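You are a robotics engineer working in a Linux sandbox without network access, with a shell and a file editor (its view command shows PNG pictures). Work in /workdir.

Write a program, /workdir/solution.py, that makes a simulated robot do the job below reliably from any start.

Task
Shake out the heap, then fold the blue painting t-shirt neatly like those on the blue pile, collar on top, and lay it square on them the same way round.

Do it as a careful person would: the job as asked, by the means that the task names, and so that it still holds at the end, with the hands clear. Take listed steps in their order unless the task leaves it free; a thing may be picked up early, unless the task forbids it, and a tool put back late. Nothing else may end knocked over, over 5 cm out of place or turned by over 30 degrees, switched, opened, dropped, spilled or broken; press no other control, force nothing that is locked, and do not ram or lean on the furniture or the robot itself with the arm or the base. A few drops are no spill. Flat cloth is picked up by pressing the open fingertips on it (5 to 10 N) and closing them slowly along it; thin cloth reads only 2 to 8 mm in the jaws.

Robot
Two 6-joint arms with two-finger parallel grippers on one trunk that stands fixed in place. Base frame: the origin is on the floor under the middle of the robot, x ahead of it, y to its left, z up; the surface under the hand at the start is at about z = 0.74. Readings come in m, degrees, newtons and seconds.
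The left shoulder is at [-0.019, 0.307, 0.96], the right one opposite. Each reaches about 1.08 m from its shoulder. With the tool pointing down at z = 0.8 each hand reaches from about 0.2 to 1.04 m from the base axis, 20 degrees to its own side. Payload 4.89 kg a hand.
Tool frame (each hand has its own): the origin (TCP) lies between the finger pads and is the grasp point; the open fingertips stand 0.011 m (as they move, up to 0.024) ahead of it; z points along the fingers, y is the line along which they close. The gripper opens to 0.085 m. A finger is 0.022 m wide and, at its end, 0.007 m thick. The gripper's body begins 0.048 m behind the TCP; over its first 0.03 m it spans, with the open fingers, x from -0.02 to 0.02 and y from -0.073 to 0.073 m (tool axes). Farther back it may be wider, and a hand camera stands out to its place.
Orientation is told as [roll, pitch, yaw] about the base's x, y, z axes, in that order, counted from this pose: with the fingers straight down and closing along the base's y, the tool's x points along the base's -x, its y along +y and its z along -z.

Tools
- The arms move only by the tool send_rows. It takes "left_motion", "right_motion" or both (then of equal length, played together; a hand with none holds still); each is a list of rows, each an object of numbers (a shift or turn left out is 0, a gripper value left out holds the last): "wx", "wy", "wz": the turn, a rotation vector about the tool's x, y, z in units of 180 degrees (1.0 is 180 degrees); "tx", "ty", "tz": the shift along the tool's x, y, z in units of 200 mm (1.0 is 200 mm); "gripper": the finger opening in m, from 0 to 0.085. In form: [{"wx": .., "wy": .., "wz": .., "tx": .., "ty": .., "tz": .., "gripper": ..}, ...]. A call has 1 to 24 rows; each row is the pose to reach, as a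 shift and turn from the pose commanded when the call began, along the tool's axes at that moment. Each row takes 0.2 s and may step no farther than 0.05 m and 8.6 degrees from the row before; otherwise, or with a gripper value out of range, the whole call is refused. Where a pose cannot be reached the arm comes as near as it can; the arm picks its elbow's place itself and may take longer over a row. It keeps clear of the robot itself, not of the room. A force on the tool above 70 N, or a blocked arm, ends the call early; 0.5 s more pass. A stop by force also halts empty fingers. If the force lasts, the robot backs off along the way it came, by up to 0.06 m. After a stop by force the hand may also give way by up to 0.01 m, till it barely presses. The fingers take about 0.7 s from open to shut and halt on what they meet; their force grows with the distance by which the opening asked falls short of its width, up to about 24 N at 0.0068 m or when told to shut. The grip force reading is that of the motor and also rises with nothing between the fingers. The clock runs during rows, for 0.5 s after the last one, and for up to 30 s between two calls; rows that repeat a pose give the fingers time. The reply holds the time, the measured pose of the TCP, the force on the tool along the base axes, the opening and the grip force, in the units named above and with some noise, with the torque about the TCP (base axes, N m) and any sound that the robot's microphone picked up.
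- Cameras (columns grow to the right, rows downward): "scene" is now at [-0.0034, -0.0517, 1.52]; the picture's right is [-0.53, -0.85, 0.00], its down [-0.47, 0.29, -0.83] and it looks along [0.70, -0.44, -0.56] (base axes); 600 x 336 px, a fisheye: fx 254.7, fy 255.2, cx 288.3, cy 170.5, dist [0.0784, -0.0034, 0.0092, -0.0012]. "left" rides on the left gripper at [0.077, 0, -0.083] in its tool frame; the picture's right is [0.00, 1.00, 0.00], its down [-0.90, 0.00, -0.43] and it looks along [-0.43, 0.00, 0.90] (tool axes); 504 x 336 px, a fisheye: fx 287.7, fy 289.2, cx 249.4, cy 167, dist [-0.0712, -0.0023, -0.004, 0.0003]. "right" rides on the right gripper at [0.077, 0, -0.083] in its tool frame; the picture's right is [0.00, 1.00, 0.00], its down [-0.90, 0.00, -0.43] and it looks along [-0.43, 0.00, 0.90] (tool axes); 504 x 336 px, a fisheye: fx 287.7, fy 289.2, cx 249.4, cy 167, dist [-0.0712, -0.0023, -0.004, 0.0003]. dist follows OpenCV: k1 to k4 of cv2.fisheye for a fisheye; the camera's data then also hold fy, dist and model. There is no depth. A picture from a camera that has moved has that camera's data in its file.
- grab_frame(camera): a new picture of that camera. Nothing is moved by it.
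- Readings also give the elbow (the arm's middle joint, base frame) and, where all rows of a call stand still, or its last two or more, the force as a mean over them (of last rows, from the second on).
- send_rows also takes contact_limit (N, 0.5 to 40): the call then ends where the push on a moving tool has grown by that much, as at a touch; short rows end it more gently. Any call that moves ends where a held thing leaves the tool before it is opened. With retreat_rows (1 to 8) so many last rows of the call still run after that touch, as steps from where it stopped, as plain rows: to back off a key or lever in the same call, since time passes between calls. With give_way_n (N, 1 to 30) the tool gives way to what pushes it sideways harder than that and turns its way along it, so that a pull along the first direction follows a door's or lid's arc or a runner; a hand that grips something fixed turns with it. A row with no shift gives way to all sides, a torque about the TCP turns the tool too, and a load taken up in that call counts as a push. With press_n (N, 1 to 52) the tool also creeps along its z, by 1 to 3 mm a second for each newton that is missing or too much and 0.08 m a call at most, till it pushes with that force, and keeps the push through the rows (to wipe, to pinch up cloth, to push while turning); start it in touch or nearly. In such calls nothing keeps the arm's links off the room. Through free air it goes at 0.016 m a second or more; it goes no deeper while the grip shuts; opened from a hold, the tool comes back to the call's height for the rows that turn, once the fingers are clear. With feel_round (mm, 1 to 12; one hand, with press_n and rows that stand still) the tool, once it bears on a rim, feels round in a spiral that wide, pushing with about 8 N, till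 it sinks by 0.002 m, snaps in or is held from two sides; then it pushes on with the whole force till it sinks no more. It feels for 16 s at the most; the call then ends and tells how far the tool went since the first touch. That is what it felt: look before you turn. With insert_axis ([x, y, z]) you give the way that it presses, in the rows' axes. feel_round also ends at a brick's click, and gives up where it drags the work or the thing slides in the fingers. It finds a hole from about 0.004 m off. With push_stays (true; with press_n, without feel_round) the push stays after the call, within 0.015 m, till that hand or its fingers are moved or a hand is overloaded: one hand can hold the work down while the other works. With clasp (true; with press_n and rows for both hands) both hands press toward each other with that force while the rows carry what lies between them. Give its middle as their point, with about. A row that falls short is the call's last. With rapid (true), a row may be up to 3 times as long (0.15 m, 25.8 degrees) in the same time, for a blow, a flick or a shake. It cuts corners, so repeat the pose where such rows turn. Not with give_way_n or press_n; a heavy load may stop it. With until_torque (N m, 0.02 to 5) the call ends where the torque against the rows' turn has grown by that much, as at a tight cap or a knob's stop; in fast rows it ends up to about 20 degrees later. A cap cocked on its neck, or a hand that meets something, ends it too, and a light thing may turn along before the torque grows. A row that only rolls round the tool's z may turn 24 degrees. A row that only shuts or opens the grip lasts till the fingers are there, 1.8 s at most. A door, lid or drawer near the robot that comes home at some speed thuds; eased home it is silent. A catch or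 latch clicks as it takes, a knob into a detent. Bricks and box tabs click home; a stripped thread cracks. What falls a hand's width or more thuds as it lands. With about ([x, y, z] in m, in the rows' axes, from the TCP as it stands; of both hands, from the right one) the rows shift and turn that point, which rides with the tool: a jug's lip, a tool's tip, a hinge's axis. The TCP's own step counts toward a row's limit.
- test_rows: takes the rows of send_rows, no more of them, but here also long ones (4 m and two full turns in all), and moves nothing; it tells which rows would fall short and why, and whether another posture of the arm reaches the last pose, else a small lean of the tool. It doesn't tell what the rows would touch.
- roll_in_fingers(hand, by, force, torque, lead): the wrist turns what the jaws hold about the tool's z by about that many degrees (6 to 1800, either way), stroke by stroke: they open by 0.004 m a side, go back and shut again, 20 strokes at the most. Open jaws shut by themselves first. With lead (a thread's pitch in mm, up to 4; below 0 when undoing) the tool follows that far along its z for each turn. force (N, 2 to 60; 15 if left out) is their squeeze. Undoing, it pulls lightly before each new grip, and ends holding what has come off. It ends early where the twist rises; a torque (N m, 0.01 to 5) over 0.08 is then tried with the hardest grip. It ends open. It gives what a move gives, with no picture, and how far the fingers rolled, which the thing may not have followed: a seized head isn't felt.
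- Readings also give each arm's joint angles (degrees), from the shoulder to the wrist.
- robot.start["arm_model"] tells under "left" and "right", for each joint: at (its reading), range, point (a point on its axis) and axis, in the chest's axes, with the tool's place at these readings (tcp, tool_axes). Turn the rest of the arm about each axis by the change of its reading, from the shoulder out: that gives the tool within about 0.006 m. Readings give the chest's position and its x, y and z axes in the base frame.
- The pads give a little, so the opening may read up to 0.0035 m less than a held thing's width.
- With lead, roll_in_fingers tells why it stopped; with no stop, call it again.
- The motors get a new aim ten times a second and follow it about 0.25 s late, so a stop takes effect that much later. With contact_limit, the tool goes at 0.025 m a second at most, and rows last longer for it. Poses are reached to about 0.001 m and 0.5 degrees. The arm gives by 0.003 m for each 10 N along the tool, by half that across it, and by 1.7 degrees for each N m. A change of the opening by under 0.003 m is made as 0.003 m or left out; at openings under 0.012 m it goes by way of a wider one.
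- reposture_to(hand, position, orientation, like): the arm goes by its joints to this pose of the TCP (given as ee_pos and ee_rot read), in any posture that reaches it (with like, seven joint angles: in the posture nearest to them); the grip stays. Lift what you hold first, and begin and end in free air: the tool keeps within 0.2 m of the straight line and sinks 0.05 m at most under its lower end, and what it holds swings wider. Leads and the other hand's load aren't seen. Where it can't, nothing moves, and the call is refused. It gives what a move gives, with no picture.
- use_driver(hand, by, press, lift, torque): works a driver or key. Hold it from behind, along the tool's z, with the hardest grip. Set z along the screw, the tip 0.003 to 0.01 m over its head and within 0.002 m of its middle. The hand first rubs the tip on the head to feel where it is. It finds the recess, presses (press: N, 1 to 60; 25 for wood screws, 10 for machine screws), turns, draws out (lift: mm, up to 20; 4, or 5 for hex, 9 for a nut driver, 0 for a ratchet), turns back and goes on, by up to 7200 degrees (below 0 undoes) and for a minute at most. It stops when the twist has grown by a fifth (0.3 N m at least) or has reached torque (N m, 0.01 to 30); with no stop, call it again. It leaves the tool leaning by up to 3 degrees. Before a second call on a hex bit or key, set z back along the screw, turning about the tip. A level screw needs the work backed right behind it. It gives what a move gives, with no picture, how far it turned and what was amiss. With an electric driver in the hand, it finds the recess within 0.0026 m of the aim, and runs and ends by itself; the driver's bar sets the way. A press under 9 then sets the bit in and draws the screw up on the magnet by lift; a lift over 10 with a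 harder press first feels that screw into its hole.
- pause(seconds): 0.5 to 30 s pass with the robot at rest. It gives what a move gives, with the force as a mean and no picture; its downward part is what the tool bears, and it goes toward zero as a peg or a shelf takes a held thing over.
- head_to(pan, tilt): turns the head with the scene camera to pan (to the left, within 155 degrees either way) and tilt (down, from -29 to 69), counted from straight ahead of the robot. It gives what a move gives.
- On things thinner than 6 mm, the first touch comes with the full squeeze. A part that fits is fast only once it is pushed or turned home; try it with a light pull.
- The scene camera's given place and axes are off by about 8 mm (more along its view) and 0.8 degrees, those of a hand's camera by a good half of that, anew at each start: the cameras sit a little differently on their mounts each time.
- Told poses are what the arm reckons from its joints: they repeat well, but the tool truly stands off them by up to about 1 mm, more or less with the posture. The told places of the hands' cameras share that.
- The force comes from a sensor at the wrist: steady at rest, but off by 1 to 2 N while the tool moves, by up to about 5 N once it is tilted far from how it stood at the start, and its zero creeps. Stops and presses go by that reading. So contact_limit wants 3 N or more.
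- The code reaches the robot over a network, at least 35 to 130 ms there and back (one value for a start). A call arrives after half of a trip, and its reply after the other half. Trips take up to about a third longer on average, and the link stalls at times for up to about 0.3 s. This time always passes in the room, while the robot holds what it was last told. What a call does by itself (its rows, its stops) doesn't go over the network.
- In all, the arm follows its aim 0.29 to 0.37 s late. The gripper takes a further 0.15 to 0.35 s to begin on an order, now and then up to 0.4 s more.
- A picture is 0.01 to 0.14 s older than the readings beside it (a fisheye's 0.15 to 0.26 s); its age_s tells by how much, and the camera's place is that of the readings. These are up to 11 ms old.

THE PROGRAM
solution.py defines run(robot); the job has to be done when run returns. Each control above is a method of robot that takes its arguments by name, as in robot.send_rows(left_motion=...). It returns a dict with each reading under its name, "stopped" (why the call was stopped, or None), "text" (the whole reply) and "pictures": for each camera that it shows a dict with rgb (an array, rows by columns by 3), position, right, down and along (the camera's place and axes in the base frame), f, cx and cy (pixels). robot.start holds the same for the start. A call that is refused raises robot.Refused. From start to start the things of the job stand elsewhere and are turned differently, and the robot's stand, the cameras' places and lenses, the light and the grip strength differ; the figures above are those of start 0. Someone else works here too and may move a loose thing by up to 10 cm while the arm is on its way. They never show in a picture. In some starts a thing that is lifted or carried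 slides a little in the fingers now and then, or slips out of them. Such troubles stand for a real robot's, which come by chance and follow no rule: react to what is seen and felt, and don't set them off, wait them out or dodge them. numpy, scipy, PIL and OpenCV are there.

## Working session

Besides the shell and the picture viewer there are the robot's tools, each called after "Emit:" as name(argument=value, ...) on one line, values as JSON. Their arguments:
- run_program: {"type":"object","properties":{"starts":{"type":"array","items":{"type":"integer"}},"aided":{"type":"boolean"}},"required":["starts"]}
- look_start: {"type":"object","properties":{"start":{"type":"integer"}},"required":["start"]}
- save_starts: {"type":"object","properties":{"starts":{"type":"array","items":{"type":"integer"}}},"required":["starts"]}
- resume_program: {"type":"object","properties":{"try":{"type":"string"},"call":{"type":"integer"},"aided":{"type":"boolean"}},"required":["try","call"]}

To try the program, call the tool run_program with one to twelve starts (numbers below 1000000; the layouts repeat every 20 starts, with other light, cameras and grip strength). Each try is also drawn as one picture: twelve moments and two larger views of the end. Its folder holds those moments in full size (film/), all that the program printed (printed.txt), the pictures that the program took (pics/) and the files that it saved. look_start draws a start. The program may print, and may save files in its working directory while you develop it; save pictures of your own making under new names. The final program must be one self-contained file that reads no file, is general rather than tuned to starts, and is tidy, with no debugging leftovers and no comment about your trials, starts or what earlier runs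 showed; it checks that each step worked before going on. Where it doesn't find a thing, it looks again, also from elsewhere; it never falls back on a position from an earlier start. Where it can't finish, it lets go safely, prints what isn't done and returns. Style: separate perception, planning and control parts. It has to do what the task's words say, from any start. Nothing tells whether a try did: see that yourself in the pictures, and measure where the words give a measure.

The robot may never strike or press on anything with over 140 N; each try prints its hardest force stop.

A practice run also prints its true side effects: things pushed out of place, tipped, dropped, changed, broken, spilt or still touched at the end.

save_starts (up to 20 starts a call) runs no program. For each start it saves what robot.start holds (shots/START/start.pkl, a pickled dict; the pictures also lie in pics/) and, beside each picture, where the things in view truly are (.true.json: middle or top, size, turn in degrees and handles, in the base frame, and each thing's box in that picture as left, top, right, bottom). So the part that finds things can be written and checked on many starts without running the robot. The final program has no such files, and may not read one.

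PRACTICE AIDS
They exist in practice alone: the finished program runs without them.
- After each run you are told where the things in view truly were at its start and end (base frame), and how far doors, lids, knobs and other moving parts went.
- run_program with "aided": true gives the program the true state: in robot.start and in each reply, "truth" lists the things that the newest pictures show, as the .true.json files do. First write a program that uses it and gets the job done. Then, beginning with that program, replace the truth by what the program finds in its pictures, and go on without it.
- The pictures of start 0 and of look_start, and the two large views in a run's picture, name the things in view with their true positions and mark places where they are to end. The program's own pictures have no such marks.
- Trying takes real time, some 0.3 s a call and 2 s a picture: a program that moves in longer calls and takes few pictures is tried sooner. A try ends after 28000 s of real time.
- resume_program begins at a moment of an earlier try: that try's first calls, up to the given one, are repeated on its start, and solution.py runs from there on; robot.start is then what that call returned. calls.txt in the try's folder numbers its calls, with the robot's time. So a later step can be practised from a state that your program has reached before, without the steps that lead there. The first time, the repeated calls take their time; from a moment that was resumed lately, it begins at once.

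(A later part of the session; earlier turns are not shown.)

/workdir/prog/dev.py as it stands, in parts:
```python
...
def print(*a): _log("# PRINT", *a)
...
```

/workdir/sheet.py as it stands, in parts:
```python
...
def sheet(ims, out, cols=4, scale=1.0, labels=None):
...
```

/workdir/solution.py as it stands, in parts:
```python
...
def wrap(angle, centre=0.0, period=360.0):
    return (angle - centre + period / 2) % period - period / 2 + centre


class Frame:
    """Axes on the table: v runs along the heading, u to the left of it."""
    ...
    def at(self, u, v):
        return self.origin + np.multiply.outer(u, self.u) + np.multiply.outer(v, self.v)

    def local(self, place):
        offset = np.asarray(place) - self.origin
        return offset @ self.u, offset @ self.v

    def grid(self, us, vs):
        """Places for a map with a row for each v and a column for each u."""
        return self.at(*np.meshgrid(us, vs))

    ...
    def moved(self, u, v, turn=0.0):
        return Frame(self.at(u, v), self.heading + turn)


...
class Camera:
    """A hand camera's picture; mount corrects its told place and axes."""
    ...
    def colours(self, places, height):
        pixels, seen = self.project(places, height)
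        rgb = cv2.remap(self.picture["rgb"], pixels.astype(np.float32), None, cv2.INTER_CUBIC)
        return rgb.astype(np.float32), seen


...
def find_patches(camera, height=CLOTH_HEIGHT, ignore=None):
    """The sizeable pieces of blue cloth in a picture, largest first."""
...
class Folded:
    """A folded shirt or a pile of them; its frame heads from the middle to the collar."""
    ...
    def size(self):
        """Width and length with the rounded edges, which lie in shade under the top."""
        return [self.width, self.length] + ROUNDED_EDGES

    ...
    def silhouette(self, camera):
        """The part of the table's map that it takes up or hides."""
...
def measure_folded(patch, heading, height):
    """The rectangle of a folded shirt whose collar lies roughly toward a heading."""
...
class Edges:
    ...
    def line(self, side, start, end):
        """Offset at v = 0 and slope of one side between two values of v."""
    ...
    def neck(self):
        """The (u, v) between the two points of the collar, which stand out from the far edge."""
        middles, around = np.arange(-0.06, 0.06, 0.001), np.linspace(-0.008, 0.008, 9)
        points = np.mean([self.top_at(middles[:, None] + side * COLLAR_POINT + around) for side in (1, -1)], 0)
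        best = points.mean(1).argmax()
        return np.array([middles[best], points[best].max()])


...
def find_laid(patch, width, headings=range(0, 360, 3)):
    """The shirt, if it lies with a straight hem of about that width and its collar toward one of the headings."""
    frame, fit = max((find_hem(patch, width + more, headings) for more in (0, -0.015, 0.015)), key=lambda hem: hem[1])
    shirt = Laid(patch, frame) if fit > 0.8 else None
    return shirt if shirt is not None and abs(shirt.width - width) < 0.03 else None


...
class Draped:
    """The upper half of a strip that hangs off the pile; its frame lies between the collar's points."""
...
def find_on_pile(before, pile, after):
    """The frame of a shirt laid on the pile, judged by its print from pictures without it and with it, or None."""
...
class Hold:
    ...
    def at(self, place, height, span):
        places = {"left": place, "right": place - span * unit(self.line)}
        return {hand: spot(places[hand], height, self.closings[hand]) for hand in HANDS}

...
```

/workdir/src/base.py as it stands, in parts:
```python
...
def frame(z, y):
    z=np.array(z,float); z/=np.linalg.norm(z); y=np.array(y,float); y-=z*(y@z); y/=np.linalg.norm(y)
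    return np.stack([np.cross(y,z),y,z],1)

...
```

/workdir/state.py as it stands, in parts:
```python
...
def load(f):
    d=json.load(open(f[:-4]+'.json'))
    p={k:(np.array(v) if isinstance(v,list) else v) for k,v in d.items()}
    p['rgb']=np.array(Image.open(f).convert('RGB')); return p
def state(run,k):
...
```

```bash
cd /workdir && cat prog/3_*.py
```

```text
# ------------------------------------------------------------------- control

OPEN = 0.085
PARKED = {"left": spot((0.42, 0.34), 0.33, 90), "right": spot((0.5, -0.62), 0.36, 90)}
PINCH_FORCE = 6
SLIDE_FORCE = 5
SHOVE_FORCE = 7
FEEL_FORCE = 7
PILE_GIVE = 0.004
EMPTY_GAP = 0.0006
FIRM_GAP = 0.0014
MAX_MISS = 0.01
CLEAR_OF_SHELF = 0.7
SEARCH_PLACES = ((0.53, -0.25), (0.66, -0.1), (0.66, -0.45), (0.5, 0.0))


class Hands:
    """Moves the two hands from spot to spot and works their fingers."""

    def __init__(self, robot):
        self.robot = robot
        self.reading = robot.start
        self.holding = set()

    def pose(self, hand):
        turn = Rotation.from_euler("xyz", self.reading[f"{hand}_ee_rot"], degrees=True)
        return np.array(self.reading[f"{hand}_ee_pos"]), turn.as_matrix() @ POINTING_DOWN

    def spot(self, hand):
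        return spot_at(hand, *self.pose(hand))

    def grips_cloth(self, hand):
        return self.reading[f"{hand}_finger_gap"] >= EMPTY_GAP

    def fell_short(self, hand, aim):
        hindered = any(name.startswith(f"{hand} hand out of reach") for name in self.reading)
        return hindered and np.linalg.norm(self.pose(hand)[0] - aim) > MAX_MISS

    def send(self, rows, **options):
        try:
            self.reading = self.robot.send_rows(**{f"{hand}_motion": rows[hand] for hand in rows}, **options)
        except self.robot.Refused as refusal:
            raise Setback(refusal) from refusal
        if self.reading["stopped"]:
            raise Setback(self.reading["stopped"])
        if not all(map(self.grips_cloth, self.holding)):
            raise Setback("the cloth is not in the fingers")

    def row(self, hand, pose):
        position, axes = self.pose(hand)
        shift = axes.T @ (pose[0] - position) / 0.2
        turn = Rotation.from_matrix(axes.T @ pose[1]).as_rotvec() / np.pi
        return dict(zip(("tx", "ty", "tz", "wx", "wy", "wz"), map(float, [*shift, *turn])))

    def go(self, tracks, gap=None, rest=0, rapid=False, **options):
        """Takes the hands along their tracks in step, and keeps them at the end for some rows."""
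        limits = np.array([0.115, 21] if rapid else [0.04, 7.2])
        last = {hand: self.spot(hand) for hand in tracks}
        poses = {hand: [self.pose(hand)] for hand in tracks}
        for stop in zip(*tracks.values()):
            stop = dict(zip(tracks, stop))
            count = max(steps_between(poses[hand][-1], tool_pose(hand, stop[hand]), *limits) for hand in tracks)
            for share in np.linspace(0, 1, count + 1)[1:]:
                goals = {hand: tool_pose(hand, last[hand] + share * (stop[hand] - last[hand])) for hand in tracks}
                parts = max(steps_between(poses[hand][-1], goals[hand], *1.1 * limits) for hand in tracks)
                for hand in tracks:
                    poses[hand] += poses_between(poses[hand][-1], goals[hand], parts)
            last = stop
        poses = {hand: way[1:] + way[-1:] * rest for hand, way in poses.items()}
        fingers = {} if gap is None else {"gripper": gap}
        for first in range(0, len(next(iter(poses.values()))), 24):
            ways = {hand: way[first:first + 24] for hand, way in poses.items()}
            self.send({hand: [{**self.row(hand, pose), **fingers} for pose in way] for hand, way in ways.items()},
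                      rapid=rapid, **options)
            if any(self.fell_short(hand, way[-1][0]) for hand, way in ways.items()):
                raise Setback("a hand fell short of its aim")

    def move(self, spots, **options):
        self.go({hand: [spot] for hand, spot in spots.items()}, **options)

    def touch_down(self, spots, gap, clearance=0.06):
        self.move({hand: raised(spot, clearance) for hand, spot in spots.items()}, gap=gap, rapid=True)
        self.go({hand: [raised(spot, 0.012), spot] for hand, spot in spots.items()})

    def draw_back(self, hands, distance=0.05):
        """Takes the hands off the cloth along their fingers."""
        spots = {}
        for hand in hands:
            position, axes = self.pose(hand)
            spots[hand] = spot_at(hand, position - distance * axes[:, 2], axes)
        self.move(spots)

    def pinch(self, spots, width=0.03, clearance=0.06):
        """Presses the open fingertips on the cloth and closes them along it."""
        self.touch_down(spots, width, clearance)
        self.holding |= set(spots)
        self.send({hand: [{"gripper": width}] * 2 + [{"gripper": 0.0}] for hand in spots}, press_n=PINCH_FORCE)
        if any(self.reading[f"{hand}_finger_gap"] < FIRM_GAP for hand in spots):
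            raise Setback("the fingers have too little of the cloth")

    def gather(self, tracks, width):
        """Pins the cloth with the inner fingers and sweeps its edges up against them with the outer ones."""
        self.touch_down({hand: track[0] for hand, track in tracks.items()}, width)
        self.holding |= set(tracks)
        shares = np.r_[np.zeros(4), np.linspace(0, 1, 6), np.ones(3)]
        rows = {}
        for hand, track in tracks.items():
            position, axes = self.pose(hand)
            shift = np.append(track[1][:2] - track[0][:2], 0)
            rows[hand] = [{**self.row(hand, (position + moved * shift, axes)), "gripper": float(width * (1 - shut))}
                          for moved, shut in zip(shares, shares[1:])]
        self.send(rows, press_n=PINCH_FORCE)

    def release(self, width=0.03):
        hands, self.holding = self.holding, set()
        if hands:
            self.send({hand: [{"gripper": width}] for hand in hands})
            self.draw_back(hands)

    def carry(self, tracks, **options):
        """Pinches the cloth at the start of the tracks and lets it go at their end."""
        self.pinch({hand: track[0] for hand, track in tracks.items()}, **options)
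        self.go({hand: track[1:] for hand, track in tracks.items()})
        self.release()

    def slide(self, tracks):
        """Presses the fingertips on the cloth and takes it along."""
        self.touch_down({hand: track[0] for hand, track in tracks.items()}, 0.012)
        self.go({hand: [track[0], track[0], *track] for hand, track in tracks.items()}, press_n=SLIDE_FORCE)
        self.draw_back(tracks)

    def bear_down(self, hands, force):
        """Lets the hands sink till they press on what lies under them, and tells the heights of the fingertips."""
        for _ in range(5):
            self.send({hand: [{"tz": 0.0}] * 6 for hand in hands}, press_n=force)
            if all(self.reading[f"{hand}_wrist_force"][2] > force / 2 for hand in hands):
                return {hand: self.spot(hand)[2] for hand in hands}
        raise Setback("the fingertips meet nothing")

    def shove(self, tracks):
        """Presses what the fingers hold on the cloth under it, and takes both along."""
        heights = self.bear_down(tracks, SHOVE_FORCE)
        self.go({hand: [raised(spot, heights[hand] - spot[2]) for spot in track] for hand, track in tracks.items()})

    def feel_height(self, hand, place, at_most):
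        self.touch_down({hand: spot(place, at_most, 90)}, 0.012, 0.03)
        height = self.bear_down([hand], FEEL_FORCE)[hand]
        self.draw_back([hand])
        return height + PILE_GIVE

    def tension(self, line):
        """How hard the hands are drawn toward each other along a heading."""
        return np.subtract(self.reading["right_mean force"], self.reading["left_mean force"])[:2] @ unit(line) / 2

    def shake(self, spots):
        self.go({hand: [spot, *[raised(spot, 0.07), spot] * 3] for hand, spot in spots.items()}, rest=3, rapid=True)


def steps_between(start, end, step, turn):
    angle = np.degrees(Rotation.from_matrix(start[1].T @ end[1]).magnitude())
    return 1 + int(max(np.linalg.norm(end[0] - start[0]) / step, angle / turn))


def poses_between(start, end, count):
    turn = Rotation.from_matrix(start[1].T @ end[1]).as_rotvec()
    return [(start[0] + share * (end[0] - start[0]), start[1] @ Rotation.from_rotvec(share * turn).as_matrix())
            for share in np.linspace(0, 1, count + 1)[1:]]


class Eyes:
    """Looks at the table with the right hand's camera."""

    def __init__(self, robot, hands):
        self.robot, self.hands = robot, hands
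        self.mount = np.zeros(6)
        self.pile = self.pile_seen_by = None
        self.shirt_place = None

    def picture(self, place, height, ahead=0.08, aside=0.0, yaw=0.0):
        """A picture with a place that far ahead of the fingertips and to their left."""
        viewpoint = spot(Frame(place, yaw).at(-aside, -ahead), height, yaw + 90)
        self.hands.move({"left": PARKED["left"], "right": viewpoint}, gap=OPEN, rest=2, rapid=True)
        return self.robot.grab_frame(camera="right")["pictures"]["right"]

    def camera(self, *view, **options):
        return Camera(self.picture(*view, **options), self.mount)

    def over_pile(self, place, height):
        return self.camera(place, height, max(0.03, place[0] - CLEAR_OF_SHELF))

    def search(self):
        """Sightings of blue cloth from one place after another; the first shows the most print, and is the pile."""
        patches = []
        for place in SEARCH_PLACES:
            patches += find_patches(self.camera(place, 0.46), 0.03)
            patches.sort(key=lambda patch: -patch.print_area)
            if patches and patches[0].print_area > WHOLE_PRINT:
                break
        if not patches or patches[0].print_area < SOME_PRINT:
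            raise Setback("the pile of folded shirts is not to be seen")
        return patches

    def survey(self):
        """Finds the pile and the heap, and corrects the camera's mount with views of the pile's print."""
        pile, *others = self.search()
        mark = CHART[pile.printed].mean(0)
        height = self.hands.feel_height("right", mark + 0.02 * unit(heading_of(pile.centre - mark)), 0.065)
        views = ((0.24, 0.0, 0.0, 0), (0.44, 0.18, 0.15, 0), (0.44, 0.04, -0.2, 0),
                 (0.28, 0.06, 0.0, 65), (0.2, 0.08, 0.06, -55))
        mount = calibrate([self.picture(mark, *view) for view in views], mark, height)
        if mount is None:
            raise Setback("the views of the pile's print do not agree")
        self.mount = mount
        elsewhere = (patch.centre for patch in others if np.linalg.norm(patch.centre - pile.centre) > 0.15)
        self.shirt_place = next(elsewhere, WORK_PLACE)
        self.find_pile(pile.centre, height)

    def find_pile(self, place, height):
        for look_height in (0.24, 0.32, 0.42):
            patches = find_patches(self.over_pile(place, look_height), height)
            if patches:
                patch = min(patches, key=lambda patch: np.linalg.norm(patch.centre - place))
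                place = patch.centre
                if patch.whole and patch.print_area > SOME_PRINT:
                    pile = measure_folded(patch, heading_of(patch.centre - CHART[patch.printed].mean(0)), height)
                    if pile.fill > 0.85:
                        self.pile, self.pile_seen_by = pile, patch.camera
                        return
        raise Setback("the pile of folded shirts is not to be seen")

    def shirt(self, look_height=0.46, ahead=0.11, height=CLOTH_HEIGHT):
        """The shirt that is being folded, looked for where it was left and then all over the table."""
        place, patch = self.shirt_place, None
        search = [np.array([0.62, y]) for y in (-0.45, -0.1, -0.7)]
        for _ in range(6):
            camera = self.camera(np.clip(place, [0.33 + ahead, -0.8], [0.75, 0.05]), look_height, ahead)
            patches = find_patches(camera, height, self.pile.silhouette(camera))
            look_height, ahead = 0.52, 0.11
            if patches:
                patch, place = patches[0], patches[0].centre
                if patch.whole:
                    break
            elif search:
                place = search.pop(0)
        if patch is None:
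            raise Lost("the shirt is not to be seen")
        self.shirt_place = patch.centre
        return patch
```

```bash
cd /workdir && cat state.py sheet.py ed.py build.sh; for s in 800 804 808 817; do echo == $s; cat runs/030_start$s/printed.txt; done; ls runs/030_start817/pics | grep png | tr '\n' ' '
```

```text
"""state.py RUN K : prints code that restores mount and pile of a final-build try"""
import sys, glob, json, numpy as np
from PIL import Image
sys.path.insert(0,'old'); import solution_024 as S
def load(f):
    d=json.load(open(f[:-4]+'.json'))
    p={k:(np.array(v) if isinstance(v,list) else v) for k,v in d.items()}
    p['rgb']=np.array(Image.open(f).convert('RGB')); return p
def state(run,k):
    d=f'runs/{run}_start{k}'
    P=[load(f) for f in sorted(glob.glob(d+'/pics/*_right.png')) if not f.endswith('000_right.png')]
    while True:
        pr=max(S.find_patches(S.Camera(P[0]),0.03),key=lambda p:p.printed.sum(),default=None)
        if pr is not None and pr.printed.sum()>=100 and abs(P[1]['position'][2]-P[0]['position'][2])>0.1: break
        P=P[1:]
    h=0.042; m=S.calibrate(P[1:6],S.CHART[pr.printed].mean(0),h)
    c=S.Camera(P[6],m); pa=min(S.find_patches(c,h),key=lambda q:np.linalg.norm(q.centre-pr.centre))
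    return m,S.measure_folded(pa,S.heading_of(pa.centre-S.CHART[pa.printed].mean(0)),h)
if __name__=='__main__':
    m,p=state(sys.argv[1],sys.argv[2])
    print(f"MOUNT=np.array({m.round(5).tolist()})\nPILE=Folded(Frame({p.frame.origin.round(4).tolist()},{p.frame.heading:.2f}),{p.width:.4f},{p.length:.4f},{p.height},{p.fill:.3f})")
import sys, glob, pickle, re, numpy as np, cv2
from PIL import Image
def sheet(ims, out, cols=4, scale=1.0, labels=None):
    H=max(i.shape[0] for i in ims); W=max(i.shape[1] for i in ims)
    rows=(len(ims)+cols-1)//cols
    S=np.zeros((rows*H,cols*W,3),'u1')
    for k,i in enumerate(ims):
        r,c=divmod(k,cols); S[r*H:r*H+i.shape[0],c*W:c*W+i.shape[1]]=i if i.ndim==3 else i[...,None]
        if labels: cv2.putText(S,str(labels[k]),(c*W+4,r*H+16),0,0.5,(255,0,0),1,cv2.LINE_AA)
    if scale!=1: S=cv2.resize(S,None,fx=scale,fy=scale,interpolation=cv2.INTER_AREA if scale<1 else cv2.INTER_CUBIC)
    Image.fromarray(S).save(out)
if __name__=='__main__':
    cols=int(sys.argv[1]); scale=float(sys.argv[2]); fs=[]
    for a in sys.argv[3:]: fs+=sorted(glob.glob(a))
    sheet([np.array(Image.open(f).convert('RGB')) for f in fs],'view/s.png',cols,scale,[re.sub(r'runs/|pics/|.png|.jpg','',f) for f in fs])
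def sub(p,a,b,n=1):
    s=open(p).read(); assert s.count(a)>=1,(p,a); open(p,'w').write(s.replace(a,b) if n==0 else s.replace(a,b,n))
def between(p,a,b,new):
    s=open(p).read(); i=s.index(a); j=s.index(b,i) if b else len(s); open(p,'w').write(s[:i]+new+s[j:])
H,P,L,C,J=[f'/workdir/prog/{n}.py' for n in ('0_head','1_perception','2_planning','3_control','4_job')]
#!/bin/sh
cd /workdir
if [ "$1" = final ]; then cat prog/[0-4]_*.py | grep -v '^ *note(' | python -c "import sys; sys.stdout.write(sys.stdin.read().rstrip('\n')+'\n')" > solution.py; else cat prog/[0-4]_*.py prog/dev.py prog/variant.py > solution.py; fi
python -m py_compile solution.py && wc -l solution.py
== 800
Trying again: the fingers have too little of the cloth
== 804
Starting over: the first side is not folded straight
Trying again: the cloth is not in the fingers
== 808
Trying again: the cloth is not in the fingers
== 817
Starting over: it lies askew
Trying again: the cloth is not in the fingers
Starting over: the shoulders do not lie flat
Starting over: the strip does not lie in line with the pile
Trying again: the cloth is not in the fingers
Starting over: the shoulders do not lie flat
Trying again: the cloth is not in the fingers
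Trying again: the cloth is not in the fingers
Trying again: the cloth is not in the fingers
Starting over: the shoulders do not lie flat
Trying again: the cloth is not in the fingers
Trying again: the cloth is not in the fingers
Starting over: the shoulders do not lie flat
Trying again: the cloth is not in the fingers
Trying again: the cloth is not in the fingers
Trying again: the cloth is not in the fingers
Starting over: the shoulders do not lie flat
Not done: the shirt is not folded and stacked
000_left.png 000_right.png 000_scene.png 002_right.png 011_right.png 013_right.png 016_right.png 018_right.png 020_right.png 023_right.png 025_right.png 053_right.png 056_right.png 075_right.png 083_right.png 092_right.png 102_right.png 112_right.png 121_right.png 130_right.png 132_right.png 145_right.png 156_right.png 164_right.png 166_right.png 176_right.png 187_right.png 198_right.png 215_right.png 217_right.png 233_right.png 235_right.png 242_right.png 250_right.png 259_right.png 261_right.png 276_right.png 283_right.png 297_right.png 312_right.png 314_right.png 316_right.png 323_right.png 332_right.png 340_right.png 348_right.png 350_right.png 362_right.png 364_right.png 375_right.png 390_right.png 392_right.png 409_right.png 411_right.png 418_right.png 426_right.png 440_right.png 442_right.png 448_right.png 456_right.png 464_right.png 466_right.png 473_right.png 481_right.png 483_right.png 485_right.png 491_right.png 493_right.png 508_right.png 514_right.png 528_right.png 536_right.png 549_right.png 551_right.png 558_right.png 572_right.png 586_right.png 588_right.png 594_right.png 596_right.png 610_right.png 617_right.png 630_right.png 638_right.png 651_right.png 660_right.png 662_right.png 664_right.png 670_right.png 672_right.png 686_right.png 693_right.png 706_right.png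 714_right.png 728_right.png 730_right.png 736_right.png 750_right.png 763_right.png 765_right.png 772_right.png 774_right.png 
```

```bash
cd /workdir && cat > a817.py <<'EOF'
import numpy as np, cv2, sys
import solution as S
from state import load, state
from sheet import sheet
run,k='030',817
m,p=state(run,k)
pile=S.Folded(S.Frame(p.frame.origin,p.frame.heading),p.width,p.length,p.height,p.fill)
print(pile.frame.origin,pile.frame.heading,pile.size)
d=f'runs/{run}_start{k}/pics/'
ims=[];L=[]
for n,h in ((132,0.042),(145,0.05),(145,0.008),(164,0.06),(348,0.008),(362,0.05),(362,0.008),(364,0.008)):
    c=S.Camera(load(d+f'{n:03d}_right.png'),m)
    gu=np.arange(0.25,-0.25,-0.0014); gv=np.arange(0.16,-0.48,-0.0014)
    im=c.colours(pile.frame.grid(gu,gv),h)[0].clip(0,255).astype(np.uint8).copy()
    f=lambda u,v:(int((0.25-u)/0.0014),int((0.16-v)/0.0014))
    cv2.rectangle(im,f(0.0945,0.1145),f(-0.0945,-0.1145),(255,0,0),1); cv2.line(im,f(0,0.16),f(0,-0.48),(255,0,0),1)
    ims.append(im);L.append(f'{n} h{h}')
sheet(ims,'view/s.png',4,1,L)
c0=S.Camera(load(d+'132_right.png'),m); c=S.Camera(load(d+'164_right.png'),m)
placed=S.find_on_pile(c0,pile,c); print('print',pile.frame.local(placed.origin),placed.heading-pile.frame.heading)
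pa=S.find_patches(c,0.058)[0]; pk=S.measure_folded(pa,pile.frame.heading,0.064)
u,v=pile.frame.local(pa.outline); print(pk.width,pk.length,pk.frame.heading-pile.frame.heading,u.max()-.0945,-u.min()-.0945,v.max()-.1145,-v.min()-.1145,pk.fill)
for n in (145,362,364):
    c=S.Camera(load(d+f'{n:03d}_right.png'),m)
    pa=S.find_patches(c,0.008,pile.silhouette(c))[0]
    t=S.Draped(pa,pile); print(n,pa.whole,pile.frame.local(t.frame.origin),S.wrap(t.frame.heading-pile.frame.heading-180),t.sides,t.in_line)
EOF
python a817.py; sed -n 120,170p runs/030_start817/calls.txt | cut -c1-200
```

```text
[ 0.67525333 -0.03951963] -20.6954345703125 [0.186 0.228]
print (np.float64(-0.003135611638941282), np.float64(0.010596757251701248)) 6.0
0.19000000000000017 0.2220000000000002 6.934654235839844 0.005929694244704381 0.01661168232348953 0.005152404561260024 -0.008267102933915776 0.9567567567567551
145 True (np.float64(-0.04568019108328836), np.float64(-0.3310079796096563)) 4.573921259900857 (np.float64(0.09500000000000036), np.float64(-0.0949999999999998)) False
362 True (np.float64(-0.055290047494467205), np.float64(-0.3350627968404171)) 9.090276920822333 (np.float64(0.08700000000000035), np.float64(-0.0869999999999998)) False
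364 True (np.float64(-0.05497004749446719), np.float64(-0.33506279684041707)) 9.090276920822333 (np.float64(0.08700000000000035), np.float64(-0.0849999999999998)) False
120 232.4 s send_rows
121 234.0 s send_rows
122 235.6 s send_rows
123 236.6 s send_rows
124 239.2 s send_rows
125 239.3 s grab_frame
126 244.9 s send_rows
127 251.3 s send_rows
128 256.9 s send_rows
129 262.4 s send_rows
130 263.4 s send_rows
131 265.1 s send_rows
132 265.2 s grab_frame
133 266.7 s send_rows
134 266.8 s grab_frame
135 268.6 s send_rows
136 270.9 s send_rows
137 277.0 s send_rows
138 281.9 s send_rows
139 283.6 s send_rows
140 284.7 s send_rows
141 286.6 s send_rows
142 286.7 s grab_frame
143 288.4 s send_rows
144 289.9 s send_rows
145 296.0 s send_rows
146 300.9 s send_rows
147 303.6 s send_rows
148 308.3 s send_rows
149 309.6 s send_rows
150 310.7 s send_rows
151 312.8 s send_rows
152 312.9 s grab_frame
153 315.8 s send_rows
154 317.3 s send_rows
155 323.4 s send_rows
156 327.9 s send_rows
157 330.6 s send_rows
158 335.6 s send_rows
159 336.9 s send_rows
160 338.0 s send_rows
161 340.1 s send_rows
162 340.2 s grab_frame
163 344.1 s send_rows
164 346.2 s send_rows
165 352.3 s send_rows
166 357.5 s send_rows
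167 359.0 s send_rows
168 360.5 s send_rows
169 362.0 s send_rows
170 363.5 s send_rows
```

View /workdir/view/s.png

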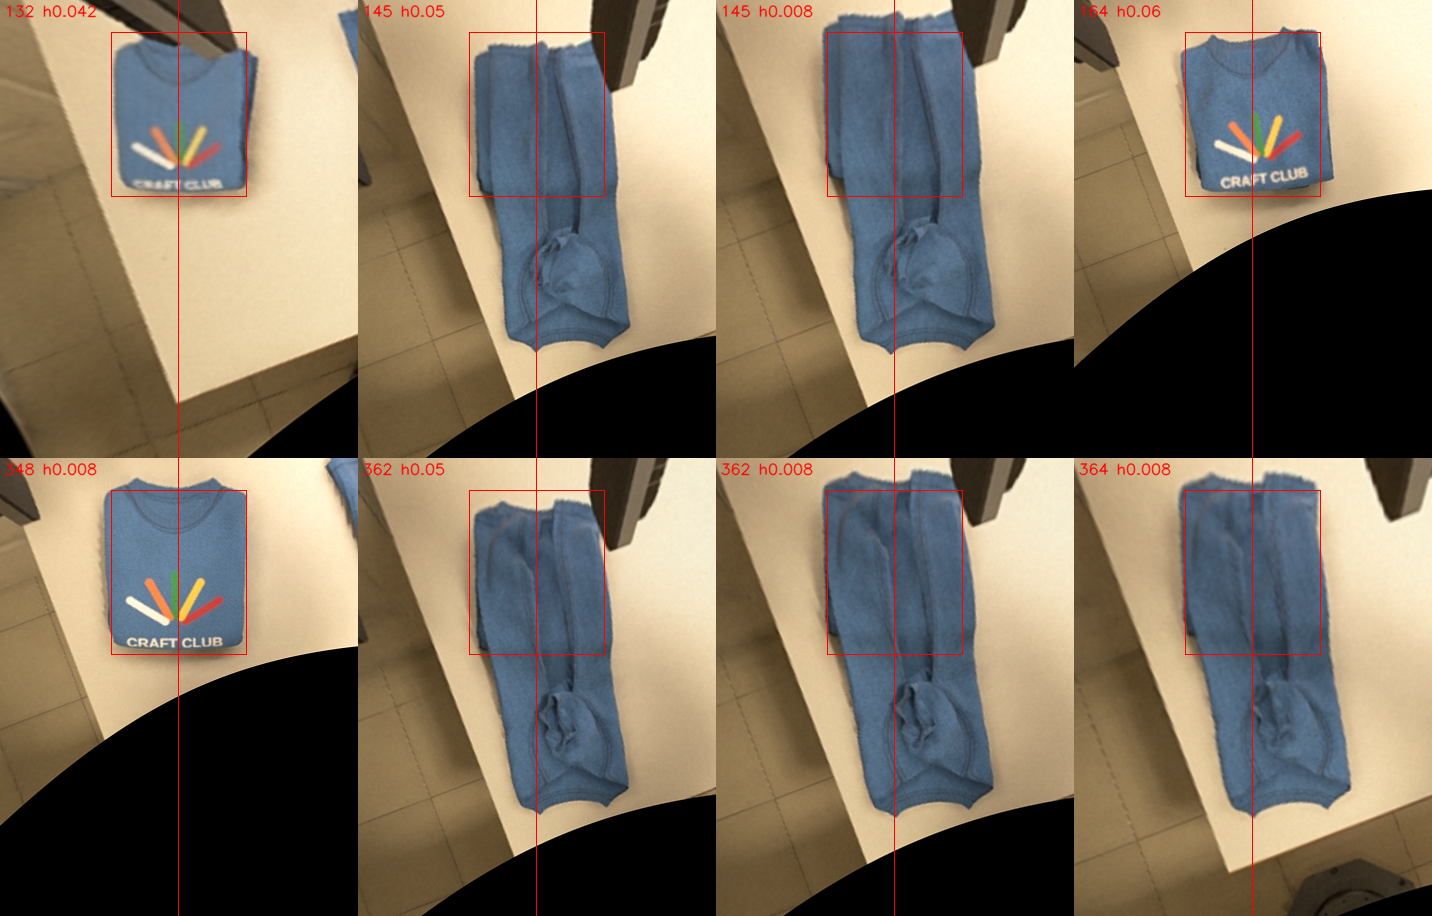

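```bash
cd /workdir && cat > shifts.py <<'EOF'
import numpy as np, glob
import solution as S
from state import state
from multiprocessing import Pool
def f(d):
    run,k=d.split('/')[1].split('_start')
    try: m,p=state(run,k)
    except Exception as e: return (int(k)%20,int(k),None)
    fr=S.Frame(p.frame.origin,p.frame.heading).moved(0,-p.length/2-0.03,180)
    return (int(k)%20,int(k),p.frame.origin.round(3).tolist(),round(p.frame.heading,1),round(max(fr.at(-0.088,0.21)[1]-S.TABLE_LEFT,0),3))
if __name__=='__main__':
    ds=glob.glob('runs/029_start*')+glob.glob('runs/030_start*')
    for r in sorted(Pool(4).map(f,ds),key=lambda r:r[:2]): print(r)
EOF
python shifts.py
```

```text
(0, 800, [0.701, -0.017], -6.2, 0)
(1, 701, [0.804, -0.124], 2.5, 0)
(2, 802, [0.782, -0.061], 11.1, 0)
(3, 703, [0.725, -0.117], 9.9, 0)
(4, 804, [0.659, -0.055], -14.0, 0)
(5, 805, [0.747, -0.061], 5.6, 0)
(6, 706, [0.787, -0.119], 3.7, 0)
(6, 806, [0.789, -0.119], 3.7, 0)
(7, 707, [0.701, -0.057], 2.2, 0)
(8, 708, [0.768, -0.041], 20.0, 0)
(8, 808, [0.767, -0.04], 20.0, 0)
(9, 809, [0.653, -0.066], 10.4, 0)
(10, 710, [0.678, -0.058], -16.6, np.float64(0.01))
(11, 711, [0.658, -0.037], -4.5, 0)
(12, 712, [0.777, -0.108], 28.1, 0)
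(13, 813, [0.651, -0.053], -7.2, 0)
(14, 814, [0.668, -0.076], 1.2, 0)
(15, 715, [0.652, -0.061], 16.5, 0)
(15, 815, [0.654, -0.061], 16.1, 0)
(16, 736, None)
(16, 816, [0.776, -0.004], 0.0, 0)
(17, 817, [0.675, -0.04], -20.7, np.float64(0.05))
(18, 718, [0.691, -0.129], 11.3, 0)
(19, 719, [0.765, -0.134], 14.6, 0)
```

```bash
cd /workdir && cat > b817.py <<'EOF'
import numpy as np, cv2, sys
import solution as S
from state import load, state
from sheet import sheet
m,p=state('030',817)
d='runs/030_start817/pics/'
ims=[];L=[]
for n in (392,409,418,426,440,448,456,464,508,514,528,536):
    c=S.Camera(load(d+f'{n:03d}_right.png'),m)
    pile=S.Folded(S.Frame(p.frame.origin,p.frame.heading),p.width,p.length,p.height,p.fill)
    pa=S.find_patches(c,0.004,pile.silhouette(c))[0]
    sh=S.find_laid(pa,S.BODY_WIDTH)
    fr=sh.frame if sh else S.Frame(pa.centre,0).moved(0,-0.22)
    gu=np.arange(0.28,-0.28,-0.0015); gv=np.arange(0.48,-0.02,-0.0015)
    im=c.colours(fr.grid(gu,gv),0.004)[0]
    im=(im*1.25).clip(0,255).astype(np.uint8).copy()
    ims.append(im);L.append(f'{n}')
sheet(ims,'view/s2.png',4,1,L)
EOF
python b817.py
```

```text
(no output)
```

View /workdir/view/s2.png

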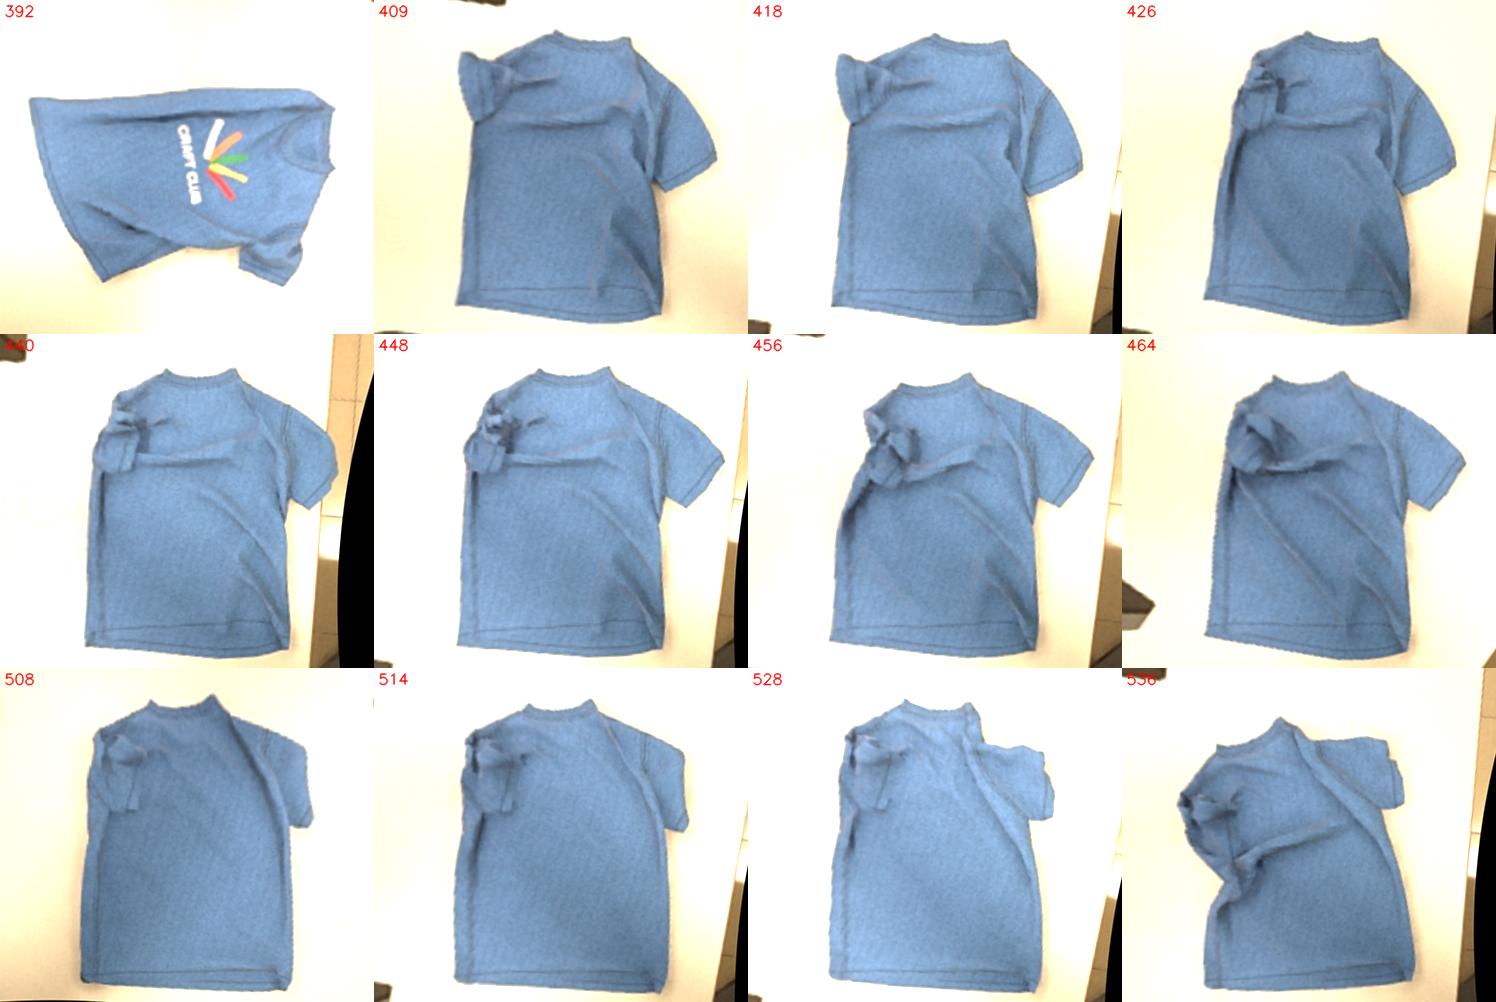

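```bash
cd /workdir && ls runs/030_start804/ runs/030_start804/pics | grep -v json | tr '\n' ' '; echo; ls runs/030_start808/pics | grep -v json | tr '\n' ' '; echo;  ls runs/030_start800/pics | grep -v json | tr '\n' ' '; echo; python sheet.py 6 0.5 'runs/030_start804/pics/0[2-9]*_right.png' 'runs/030_start804/pics/[1-9]*_right.png'
```

```text
runs/030_start804/: calls.txt film film.png pics printed.txt solution.py  runs/030_start804/pics: 000_left.png 000_right.png 000_scene.png 002_right.png 012_right.png 014_right.png 017_right.png 019_right.png 021_right.png 024_right.png 026_right.png 053_right.png 072_right.png 079_right.png 089_right.png 098_right.png 108_right.png 111_right.png 123_right.png 141_right.png 143_right.png 157_right.png 168_right.png 186_right.png 188_right.png 199_right.png 216_right.png 218_right.png 234_right.png 236_right.png 251_right.png 259_right.png 274_right.png 288_right.png 290_right.png 304_right.png 310_right.png 319_right.png 327_right.png 336_right.png 344_right.png 352_right.png 354_right.png 365_right.png 375_right.png 383_right.png 
000_left.png 000_right.png 000_scene.png 002_right.png 004_right.png 015_right.png 017_right.png 019_right.png 022_right.png 024_right.png 026_right.png 029_right.png 031_right.png 059_right.png 078_right.png 086_right.png 103_right.png 120_right.png 130_right.png 139_right.png 148_right.png 150_right.png 158_right.png 171_right.png 181_right.png 189_right.png 
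000_left.png 000_right.png 000_scene.png 002_right.png 012_right.png 014_right.png 016_right.png 019_right.png 021_right.png 023_right.png 026_right.png 053_right.png 072_right.png 075_right.png 082_right.png 099_right.png 116_right.png 118_right.png 125_right.png 134_right.png 144_right.png 152_right.png 154_right.png 162_right.png 174_right.png 185_right.png 193_right.png 
```

View /workdir/view/s.png

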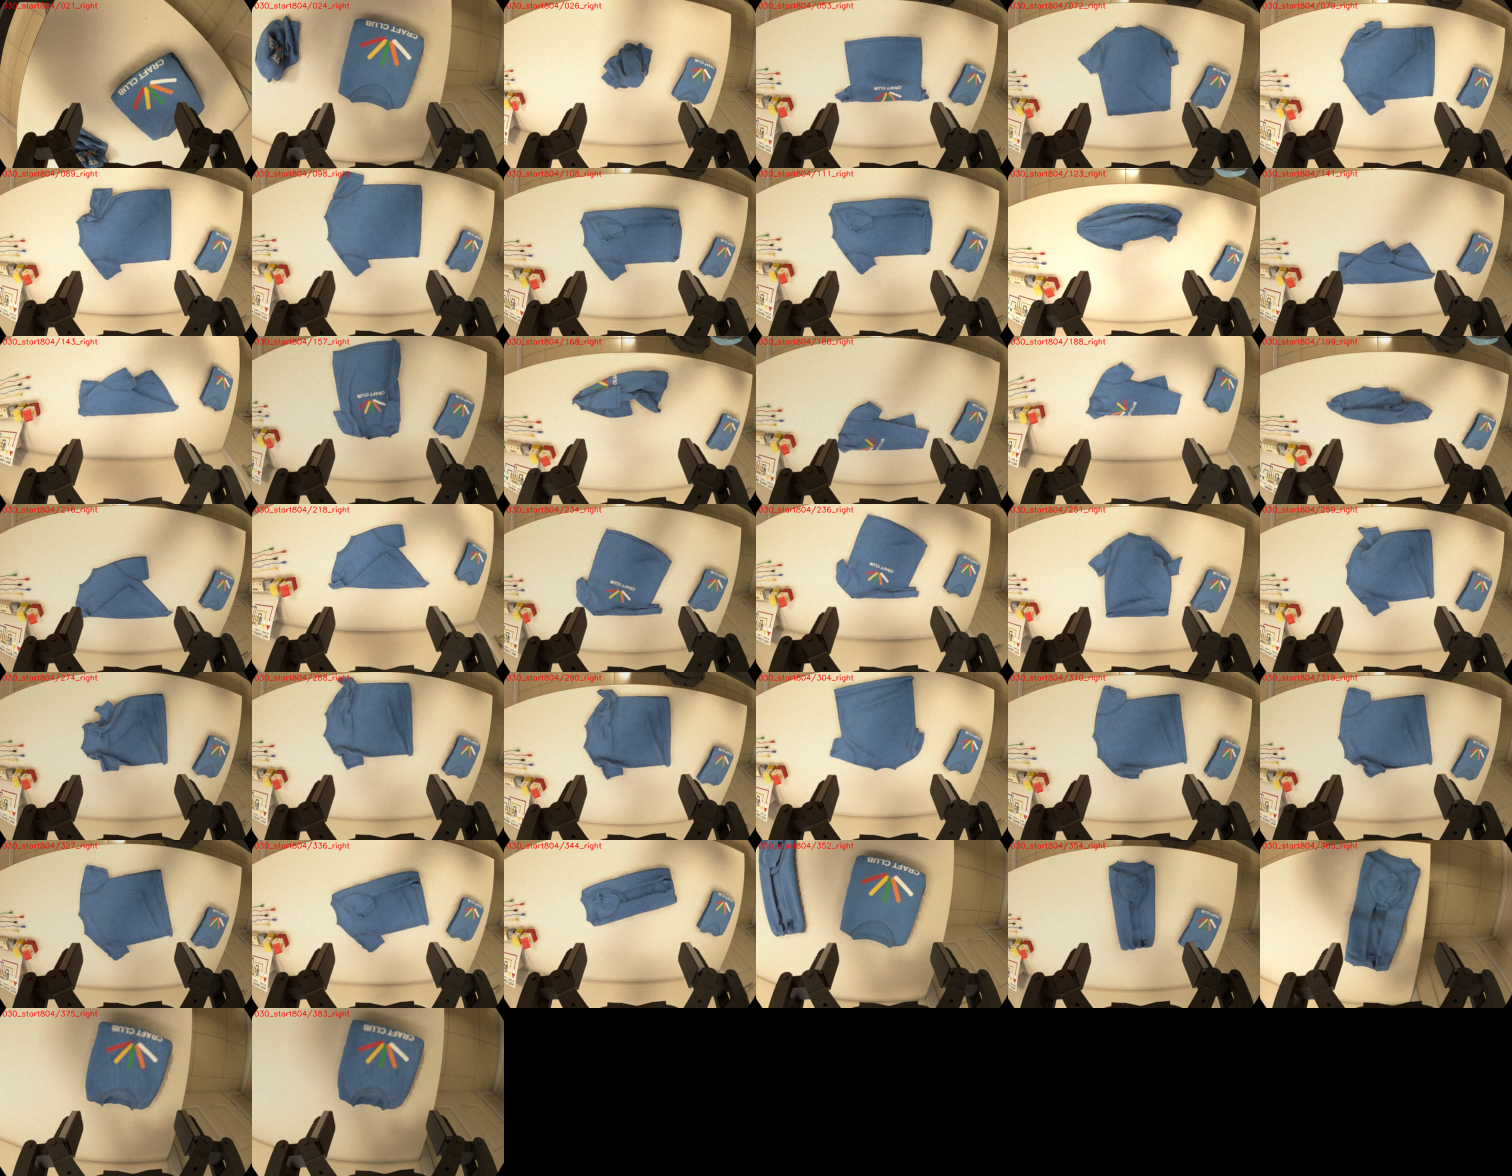

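```bash
cd /workdir && cat > c804.py <<'EOF'
import numpy as np, cv2, sys, glob
import solution as S
from state import load, state
from sheet import sheet
from multiprocessing import Pool
def one(d):
    run,k=d.split('/')[1].split('_start')
    try: m,p=state(run,k)
    except Exception: return []
    pile=S.Folded(S.Frame(p.frame.origin,p.frame.heading),p.width,p.length,p.height,p.fill)
    W=pile.size[0]-S.SETTLING; out=[]
    fs=sorted(glob.glob(d+'/pics/*_right.png'))[9:]
    if k=='817': fs=[f for f in fs if int(f.split('/')[-1][:3])<360]
    for f in fs:
        P=load(f)
        if P['position'][2]<1.25: continue
        c=S.Camera(P,m); ps=S.find_patches(c,0.004,pile.silhouette(c))
        if not ps or not 0.06<ps[0].area<0.135: continue
        for w,name in (((0.315+W)/2,'half'),(W,'strip')):
            try: sh=S.find_laid(ps[0],w,np.r_[-82+np.arange(-21,22,3),182+np.arange(-12,13,3)])
            except Exception: continue
            if sh is None or sh.face_up or sh.length<0.37: continue
            r=[]
            for side in ((-1,) if name=='half' else (-1,1)):
                edge,vs=(sh.edges.left if side>0 else sh.edges.right),sh.edges.vs
                o,sl=sh.edges.line(edge,0.03,sh.length-0.07)
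                b=side*(edge-o-sl*vs)[(vs>0.02)&(vs<sh.length-0.055)]
                r.append((b.min(),b.max(),o,o+sl*sh.neck[1]))
            if name=='half': out.append(f'half  {run} {k} {f[-13:-10]} bulge {r[0][0]:+.3f} {r[0][1]:+.3f} neck-off {sh.neck[0]-r[0][3]-W/2:+.3f} w {sh.width:.3f} len {sh.length:.3f}')
            else: out.append(f'strip {run} {k} {f[-13:-10]} bulge {min(r[0][0],r[1][0]):+.3f} {max(r[0][1],r[1][1]):+.3f} neck {sh.neck[0]:+.3f} taper {r[1][2]-r[0][2]-sh.width:+.3f} {r[1][3]-r[0][3]-sh.width:+.3f} w {sh.width:.3f}')
    return out
if __name__=='__main__':
    ds=glob.glob('runs/029_start*')+glob.glob('runs/030_start*')
    for l in sorted(sum(Pool(4).map(one,ds),[])): print(l)
EOF
time python c804.py
```

```text
half  029 701 123 bulge -0.002 +0.005 neck-off -0.002 w 0.242 len 0.435
half  029 703 111 bulge -0.005 +0.005 neck-off +0.001 w 0.242 len 0.433
half  029 706 136 bulge -0.006 +0.002 neck-off +0.000 w 0.242 len 0.433
half  029 707 135 bulge -0.008 +0.005 neck-off -0.005 w 0.242 len 0.439
half  029 708 130 bulge -0.006 +0.002 neck-off -0.007 w 0.242 len 0.435
half  029 710 113 bulge -0.006 +0.006 neck-off +0.002 w 0.242 len 0.437
half  029 711 113 bulge -0.007 +0.002 neck-off +0.010 w 0.254 len 0.441
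half  029 712 113 bulge -0.005 +0.003 neck-off +0.009 w 0.242 len 0.431
half  029 715 128 bulge -0.003 +0.004 neck-off -0.003 w 0.242 len 0.437
half  029 718 125 bulge -0.004 +0.005 neck-off -0.002 w 0.258 len 0.439
half  029 719 116 bulge -0.010 +0.005 neck-off +0.010 w 0.250 len 0.417
half  030 800 134 bulge -0.014 +0.005 neck-off +0.001 w 0.246 len 0.435
half  030 802 137 bulge -0.004 +0.004 neck-off -0.006 w 0.238 len 0.433
half  030 804 108 bulge -0.042 +0.004 neck-off +0.005 w 0.248 len 0.441
half  030 804 111 bulge -0.039 +0.005 neck-off +0.008 w 0.248 len 0.441
half  030 804 336 bulge -0.006 +0.003 neck-off +0.004 w 0.252 len 0.403
half  030 805 130 bulge -0.004 +0.004 neck-off -0.006 w 0.242 len 0.439
half  030 806 113 bulge -0.002 +0.004 neck-off +0.004 w 0.242 len 0.435
half  030 808 130 bulge -0.002 +0.006 neck-off +0.000 w 0.242 len 0.435
half  030 809 136 bulge -0.003 +0.003 neck-off +0.007 w 0.246 len 0.437
half  030 813 128 bulge -0.004 +0.003 neck-off -0.003 w 0.256 len 0.439
half  030 814 112 bulge -0.002 +0.006 neck-off +0.004 w 0.244 len 0.439
half  030 815 137 bulge -0.008 +0.004 neck-off -0.004 w 0.240 len 0.441
half  030 816 106 bulge -0.015 +0.003 neck-off +0.000 w 0.244 len 0.439
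half  030 817 112 bulge -0.009 +0.004 neck-off +0.003 w 0.242 len 0.437
half  030 817 332 bulge -0.004 +0.003 neck-off -0.003 w 0.234 len 0.433
strip 029 701 132 bulge -0.002 +0.004 neck +0.004 taper -0.002 +0.008 w 0.166
strip 029 701 143 bulge -0.004 +0.003 neck +0.002 taper -0.005 +0.011 w 0.166
strip 029 703 121 bulge -0.008 +0.004 neck +0.010 taper +0.000 -0.005 w 0.174
strip 029 703 131 bulge -0.004 +0.004 neck +0.009 taper +0.001 +0.001 w 0.170
strip 029 706 146 bulge -0.009 +0.002 neck +0.006 taper -0.001 -0.001 w 0.174
strip 029 706 156 bulge -0.004 +0.003 neck +0.002 taper -0.002 +0.003 w 0.174
strip 029 707 144 bulge -0.010 +0.004 neck +0.012 taper +0.005 -0.005 w 0.170
strip 029 707 154 bulge -0.005 +0.003 neck +0.010 taper +0.002 -0.003 w 0.170
strip 029 708 139 bulge -0.007 +0.007 neck +0.002 taper +0.000 +0.005 w 0.164
strip 029 708 150 bulge -0.006 +0.006 neck +0.004 taper -0.003 +0.007 w 0.162
strip 029 710 123 bulge -0.006 +0.004 neck +0.000 taper -0.005 +0.010 w 0.172
strip 029 710 133 bulge -0.003 +0.003 neck +0.000 taper -0.006 +0.015 w 0.170
strip 029 711 123 bulge -0.011 +0.004 neck +0.016 taper -0.000 +0.010 w 0.174
strip 029 711 132 bulge -0.008 +0.003 neck +0.005 taper -0.009 +0.017 w 0.174
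strip 029 712 123 bulge -0.010 +0.004 neck +0.016 taper -0.000 +0.005 w 0.182
strip 029 712 134 bulge -0.006 +0.004 neck +0.007 taper -0.003 +0.007 w 0.182
strip 029 715 137 bulge -0.006 +0.002 neck -0.005 taper -0.002 +0.003 w 0.174
strip 029 715 148 bulge -0.005 +0.004 neck -0.008 taper +0.001 +0.006 w 0.170
strip 029 718 135 bulge -0.006 +0.003 neck -0.006 taper -0.003 +0.007 w 0.174
strip 029 718 146 bulge -0.004 +0.003 neck -0.002 taper -0.007 +0.009 w 0.174
strip 029 719 126 bulge -0.013 +0.005 neck +0.008 taper -0.007 +0.014 w 0.182
strip 029 719 137 bulge -0.008 +0.003 neck +0.002 taper -0.012 +0.024 w 0.178
strip 030 800 144 bulge -0.016 +0.004 neck +0.011 taper -0.003 +0.008 w 0.168
strip 030 800 154 bulge -0.010 +0.004 neck +0.007 taper -0.005 +0.011 w 0.166
strip 030 800 162 bulge -0.010 +0.002 neck +0.008 taper -0.003 +0.012 w 0.166
strip 030 802 147 bulge -0.006 +0.003 neck -0.011 taper -0.003 +0.008 w 0.170
strip 030 802 157 bulge -0.008 +0.004 neck -0.008 taper -0.002 +0.008 w 0.168
strip 030 804 123 bulge -0.041 +0.038 neck +0.034 taper -0.024 +0.046 w 0.146
strip 030 804 344 bulge -0.010 +0.003 neck +0.004 taper -0.002 +0.009 w 0.172
strip 030 804 354 bulge -0.006 +0.003 neck -0.001 taper -0.009 +0.017 w 0.170
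strip 030 805 140 bulge -0.006 +0.002 neck +0.004 taper +0.002 -0.008 w 0.174
strip 030 805 150 bulge -0.005 +0.003 neck -0.002 taper +0.001 -0.004 w 0.172
strip 030 806 123 bulge -0.004 +0.004 neck +0.002 taper -0.005 +0.011 w 0.176
strip 030 806 133 bulge -0.002 +0.004 neck +0.002 taper -0.006 +0.015 w 0.174
strip 030 808 139 bulge -0.005 +0.003 neck +0.000 taper -0.004 +0.012 w 0.174
strip 030 808 150 bulge -0.005 +0.003 neck +0.000 taper -0.004 +0.011 w 0.174
strip 030 808 158 bulge -0.005 +0.004 neck -0.004 taper -0.007 +0.008 w 0.178
strip 030 809 146 bulge -0.012 +0.004 neck +0.014 taper -0.003 +0.013 w 0.170
strip 030 809 156 bulge -0.010 +0.003 neck +0.012 taper -0.005 +0.016 w 0.172
strip 030 813 137 bulge -0.008 +0.004 neck +0.006 taper -0.005 +0.010 w 0.166
strip 030 813 148 bulge -0.006 +0.004 neck +0.002 taper -0.005 +0.015 w 0.162
strip 030 814 122 bulge -0.007 +0.004 neck +0.004 taper -0.001 -0.001 w 0.178
strip 030 814 132 bulge -0.004 +0.006 neck +0.004 taper -0.001 +0.004 w 0.174
strip 030 815 147 bulge -0.010 +0.004 neck +0.012 taper -0.001 -0.001 w 0.170
strip 030 815 157 bulge -0.006 +0.005 neck +0.008 taper -0.004 +0.002 w 0.168
strip 030 816 115 bulge -0.007 +0.003 neck +0.008 taper -0.001 -0.001 w 0.170
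strip 030 816 126 bulge -0.004 +0.004 neck +0.004 taper -0.003 +0.007 w 0.164
strip 030 817 121 bulge -0.011 +0.006 neck +0.016 taper -0.001 +0.009 w 0.174
strip 030 817 132 bulge -0.006 +0.005 neck +0.012 taper -0.003 +0.013 w 0.174
strip 030 817 340 bulge -0.007 +0.006 neck +0.002 taper +0.001 -0.004 w 0.174
strip 030 817 350 bulge -0.006 +0.003 neck +0.000 taper -0.002 +0.003 w 0.174
real	0m31.315s
user	0m58.376s
sys	0m1.238s
```

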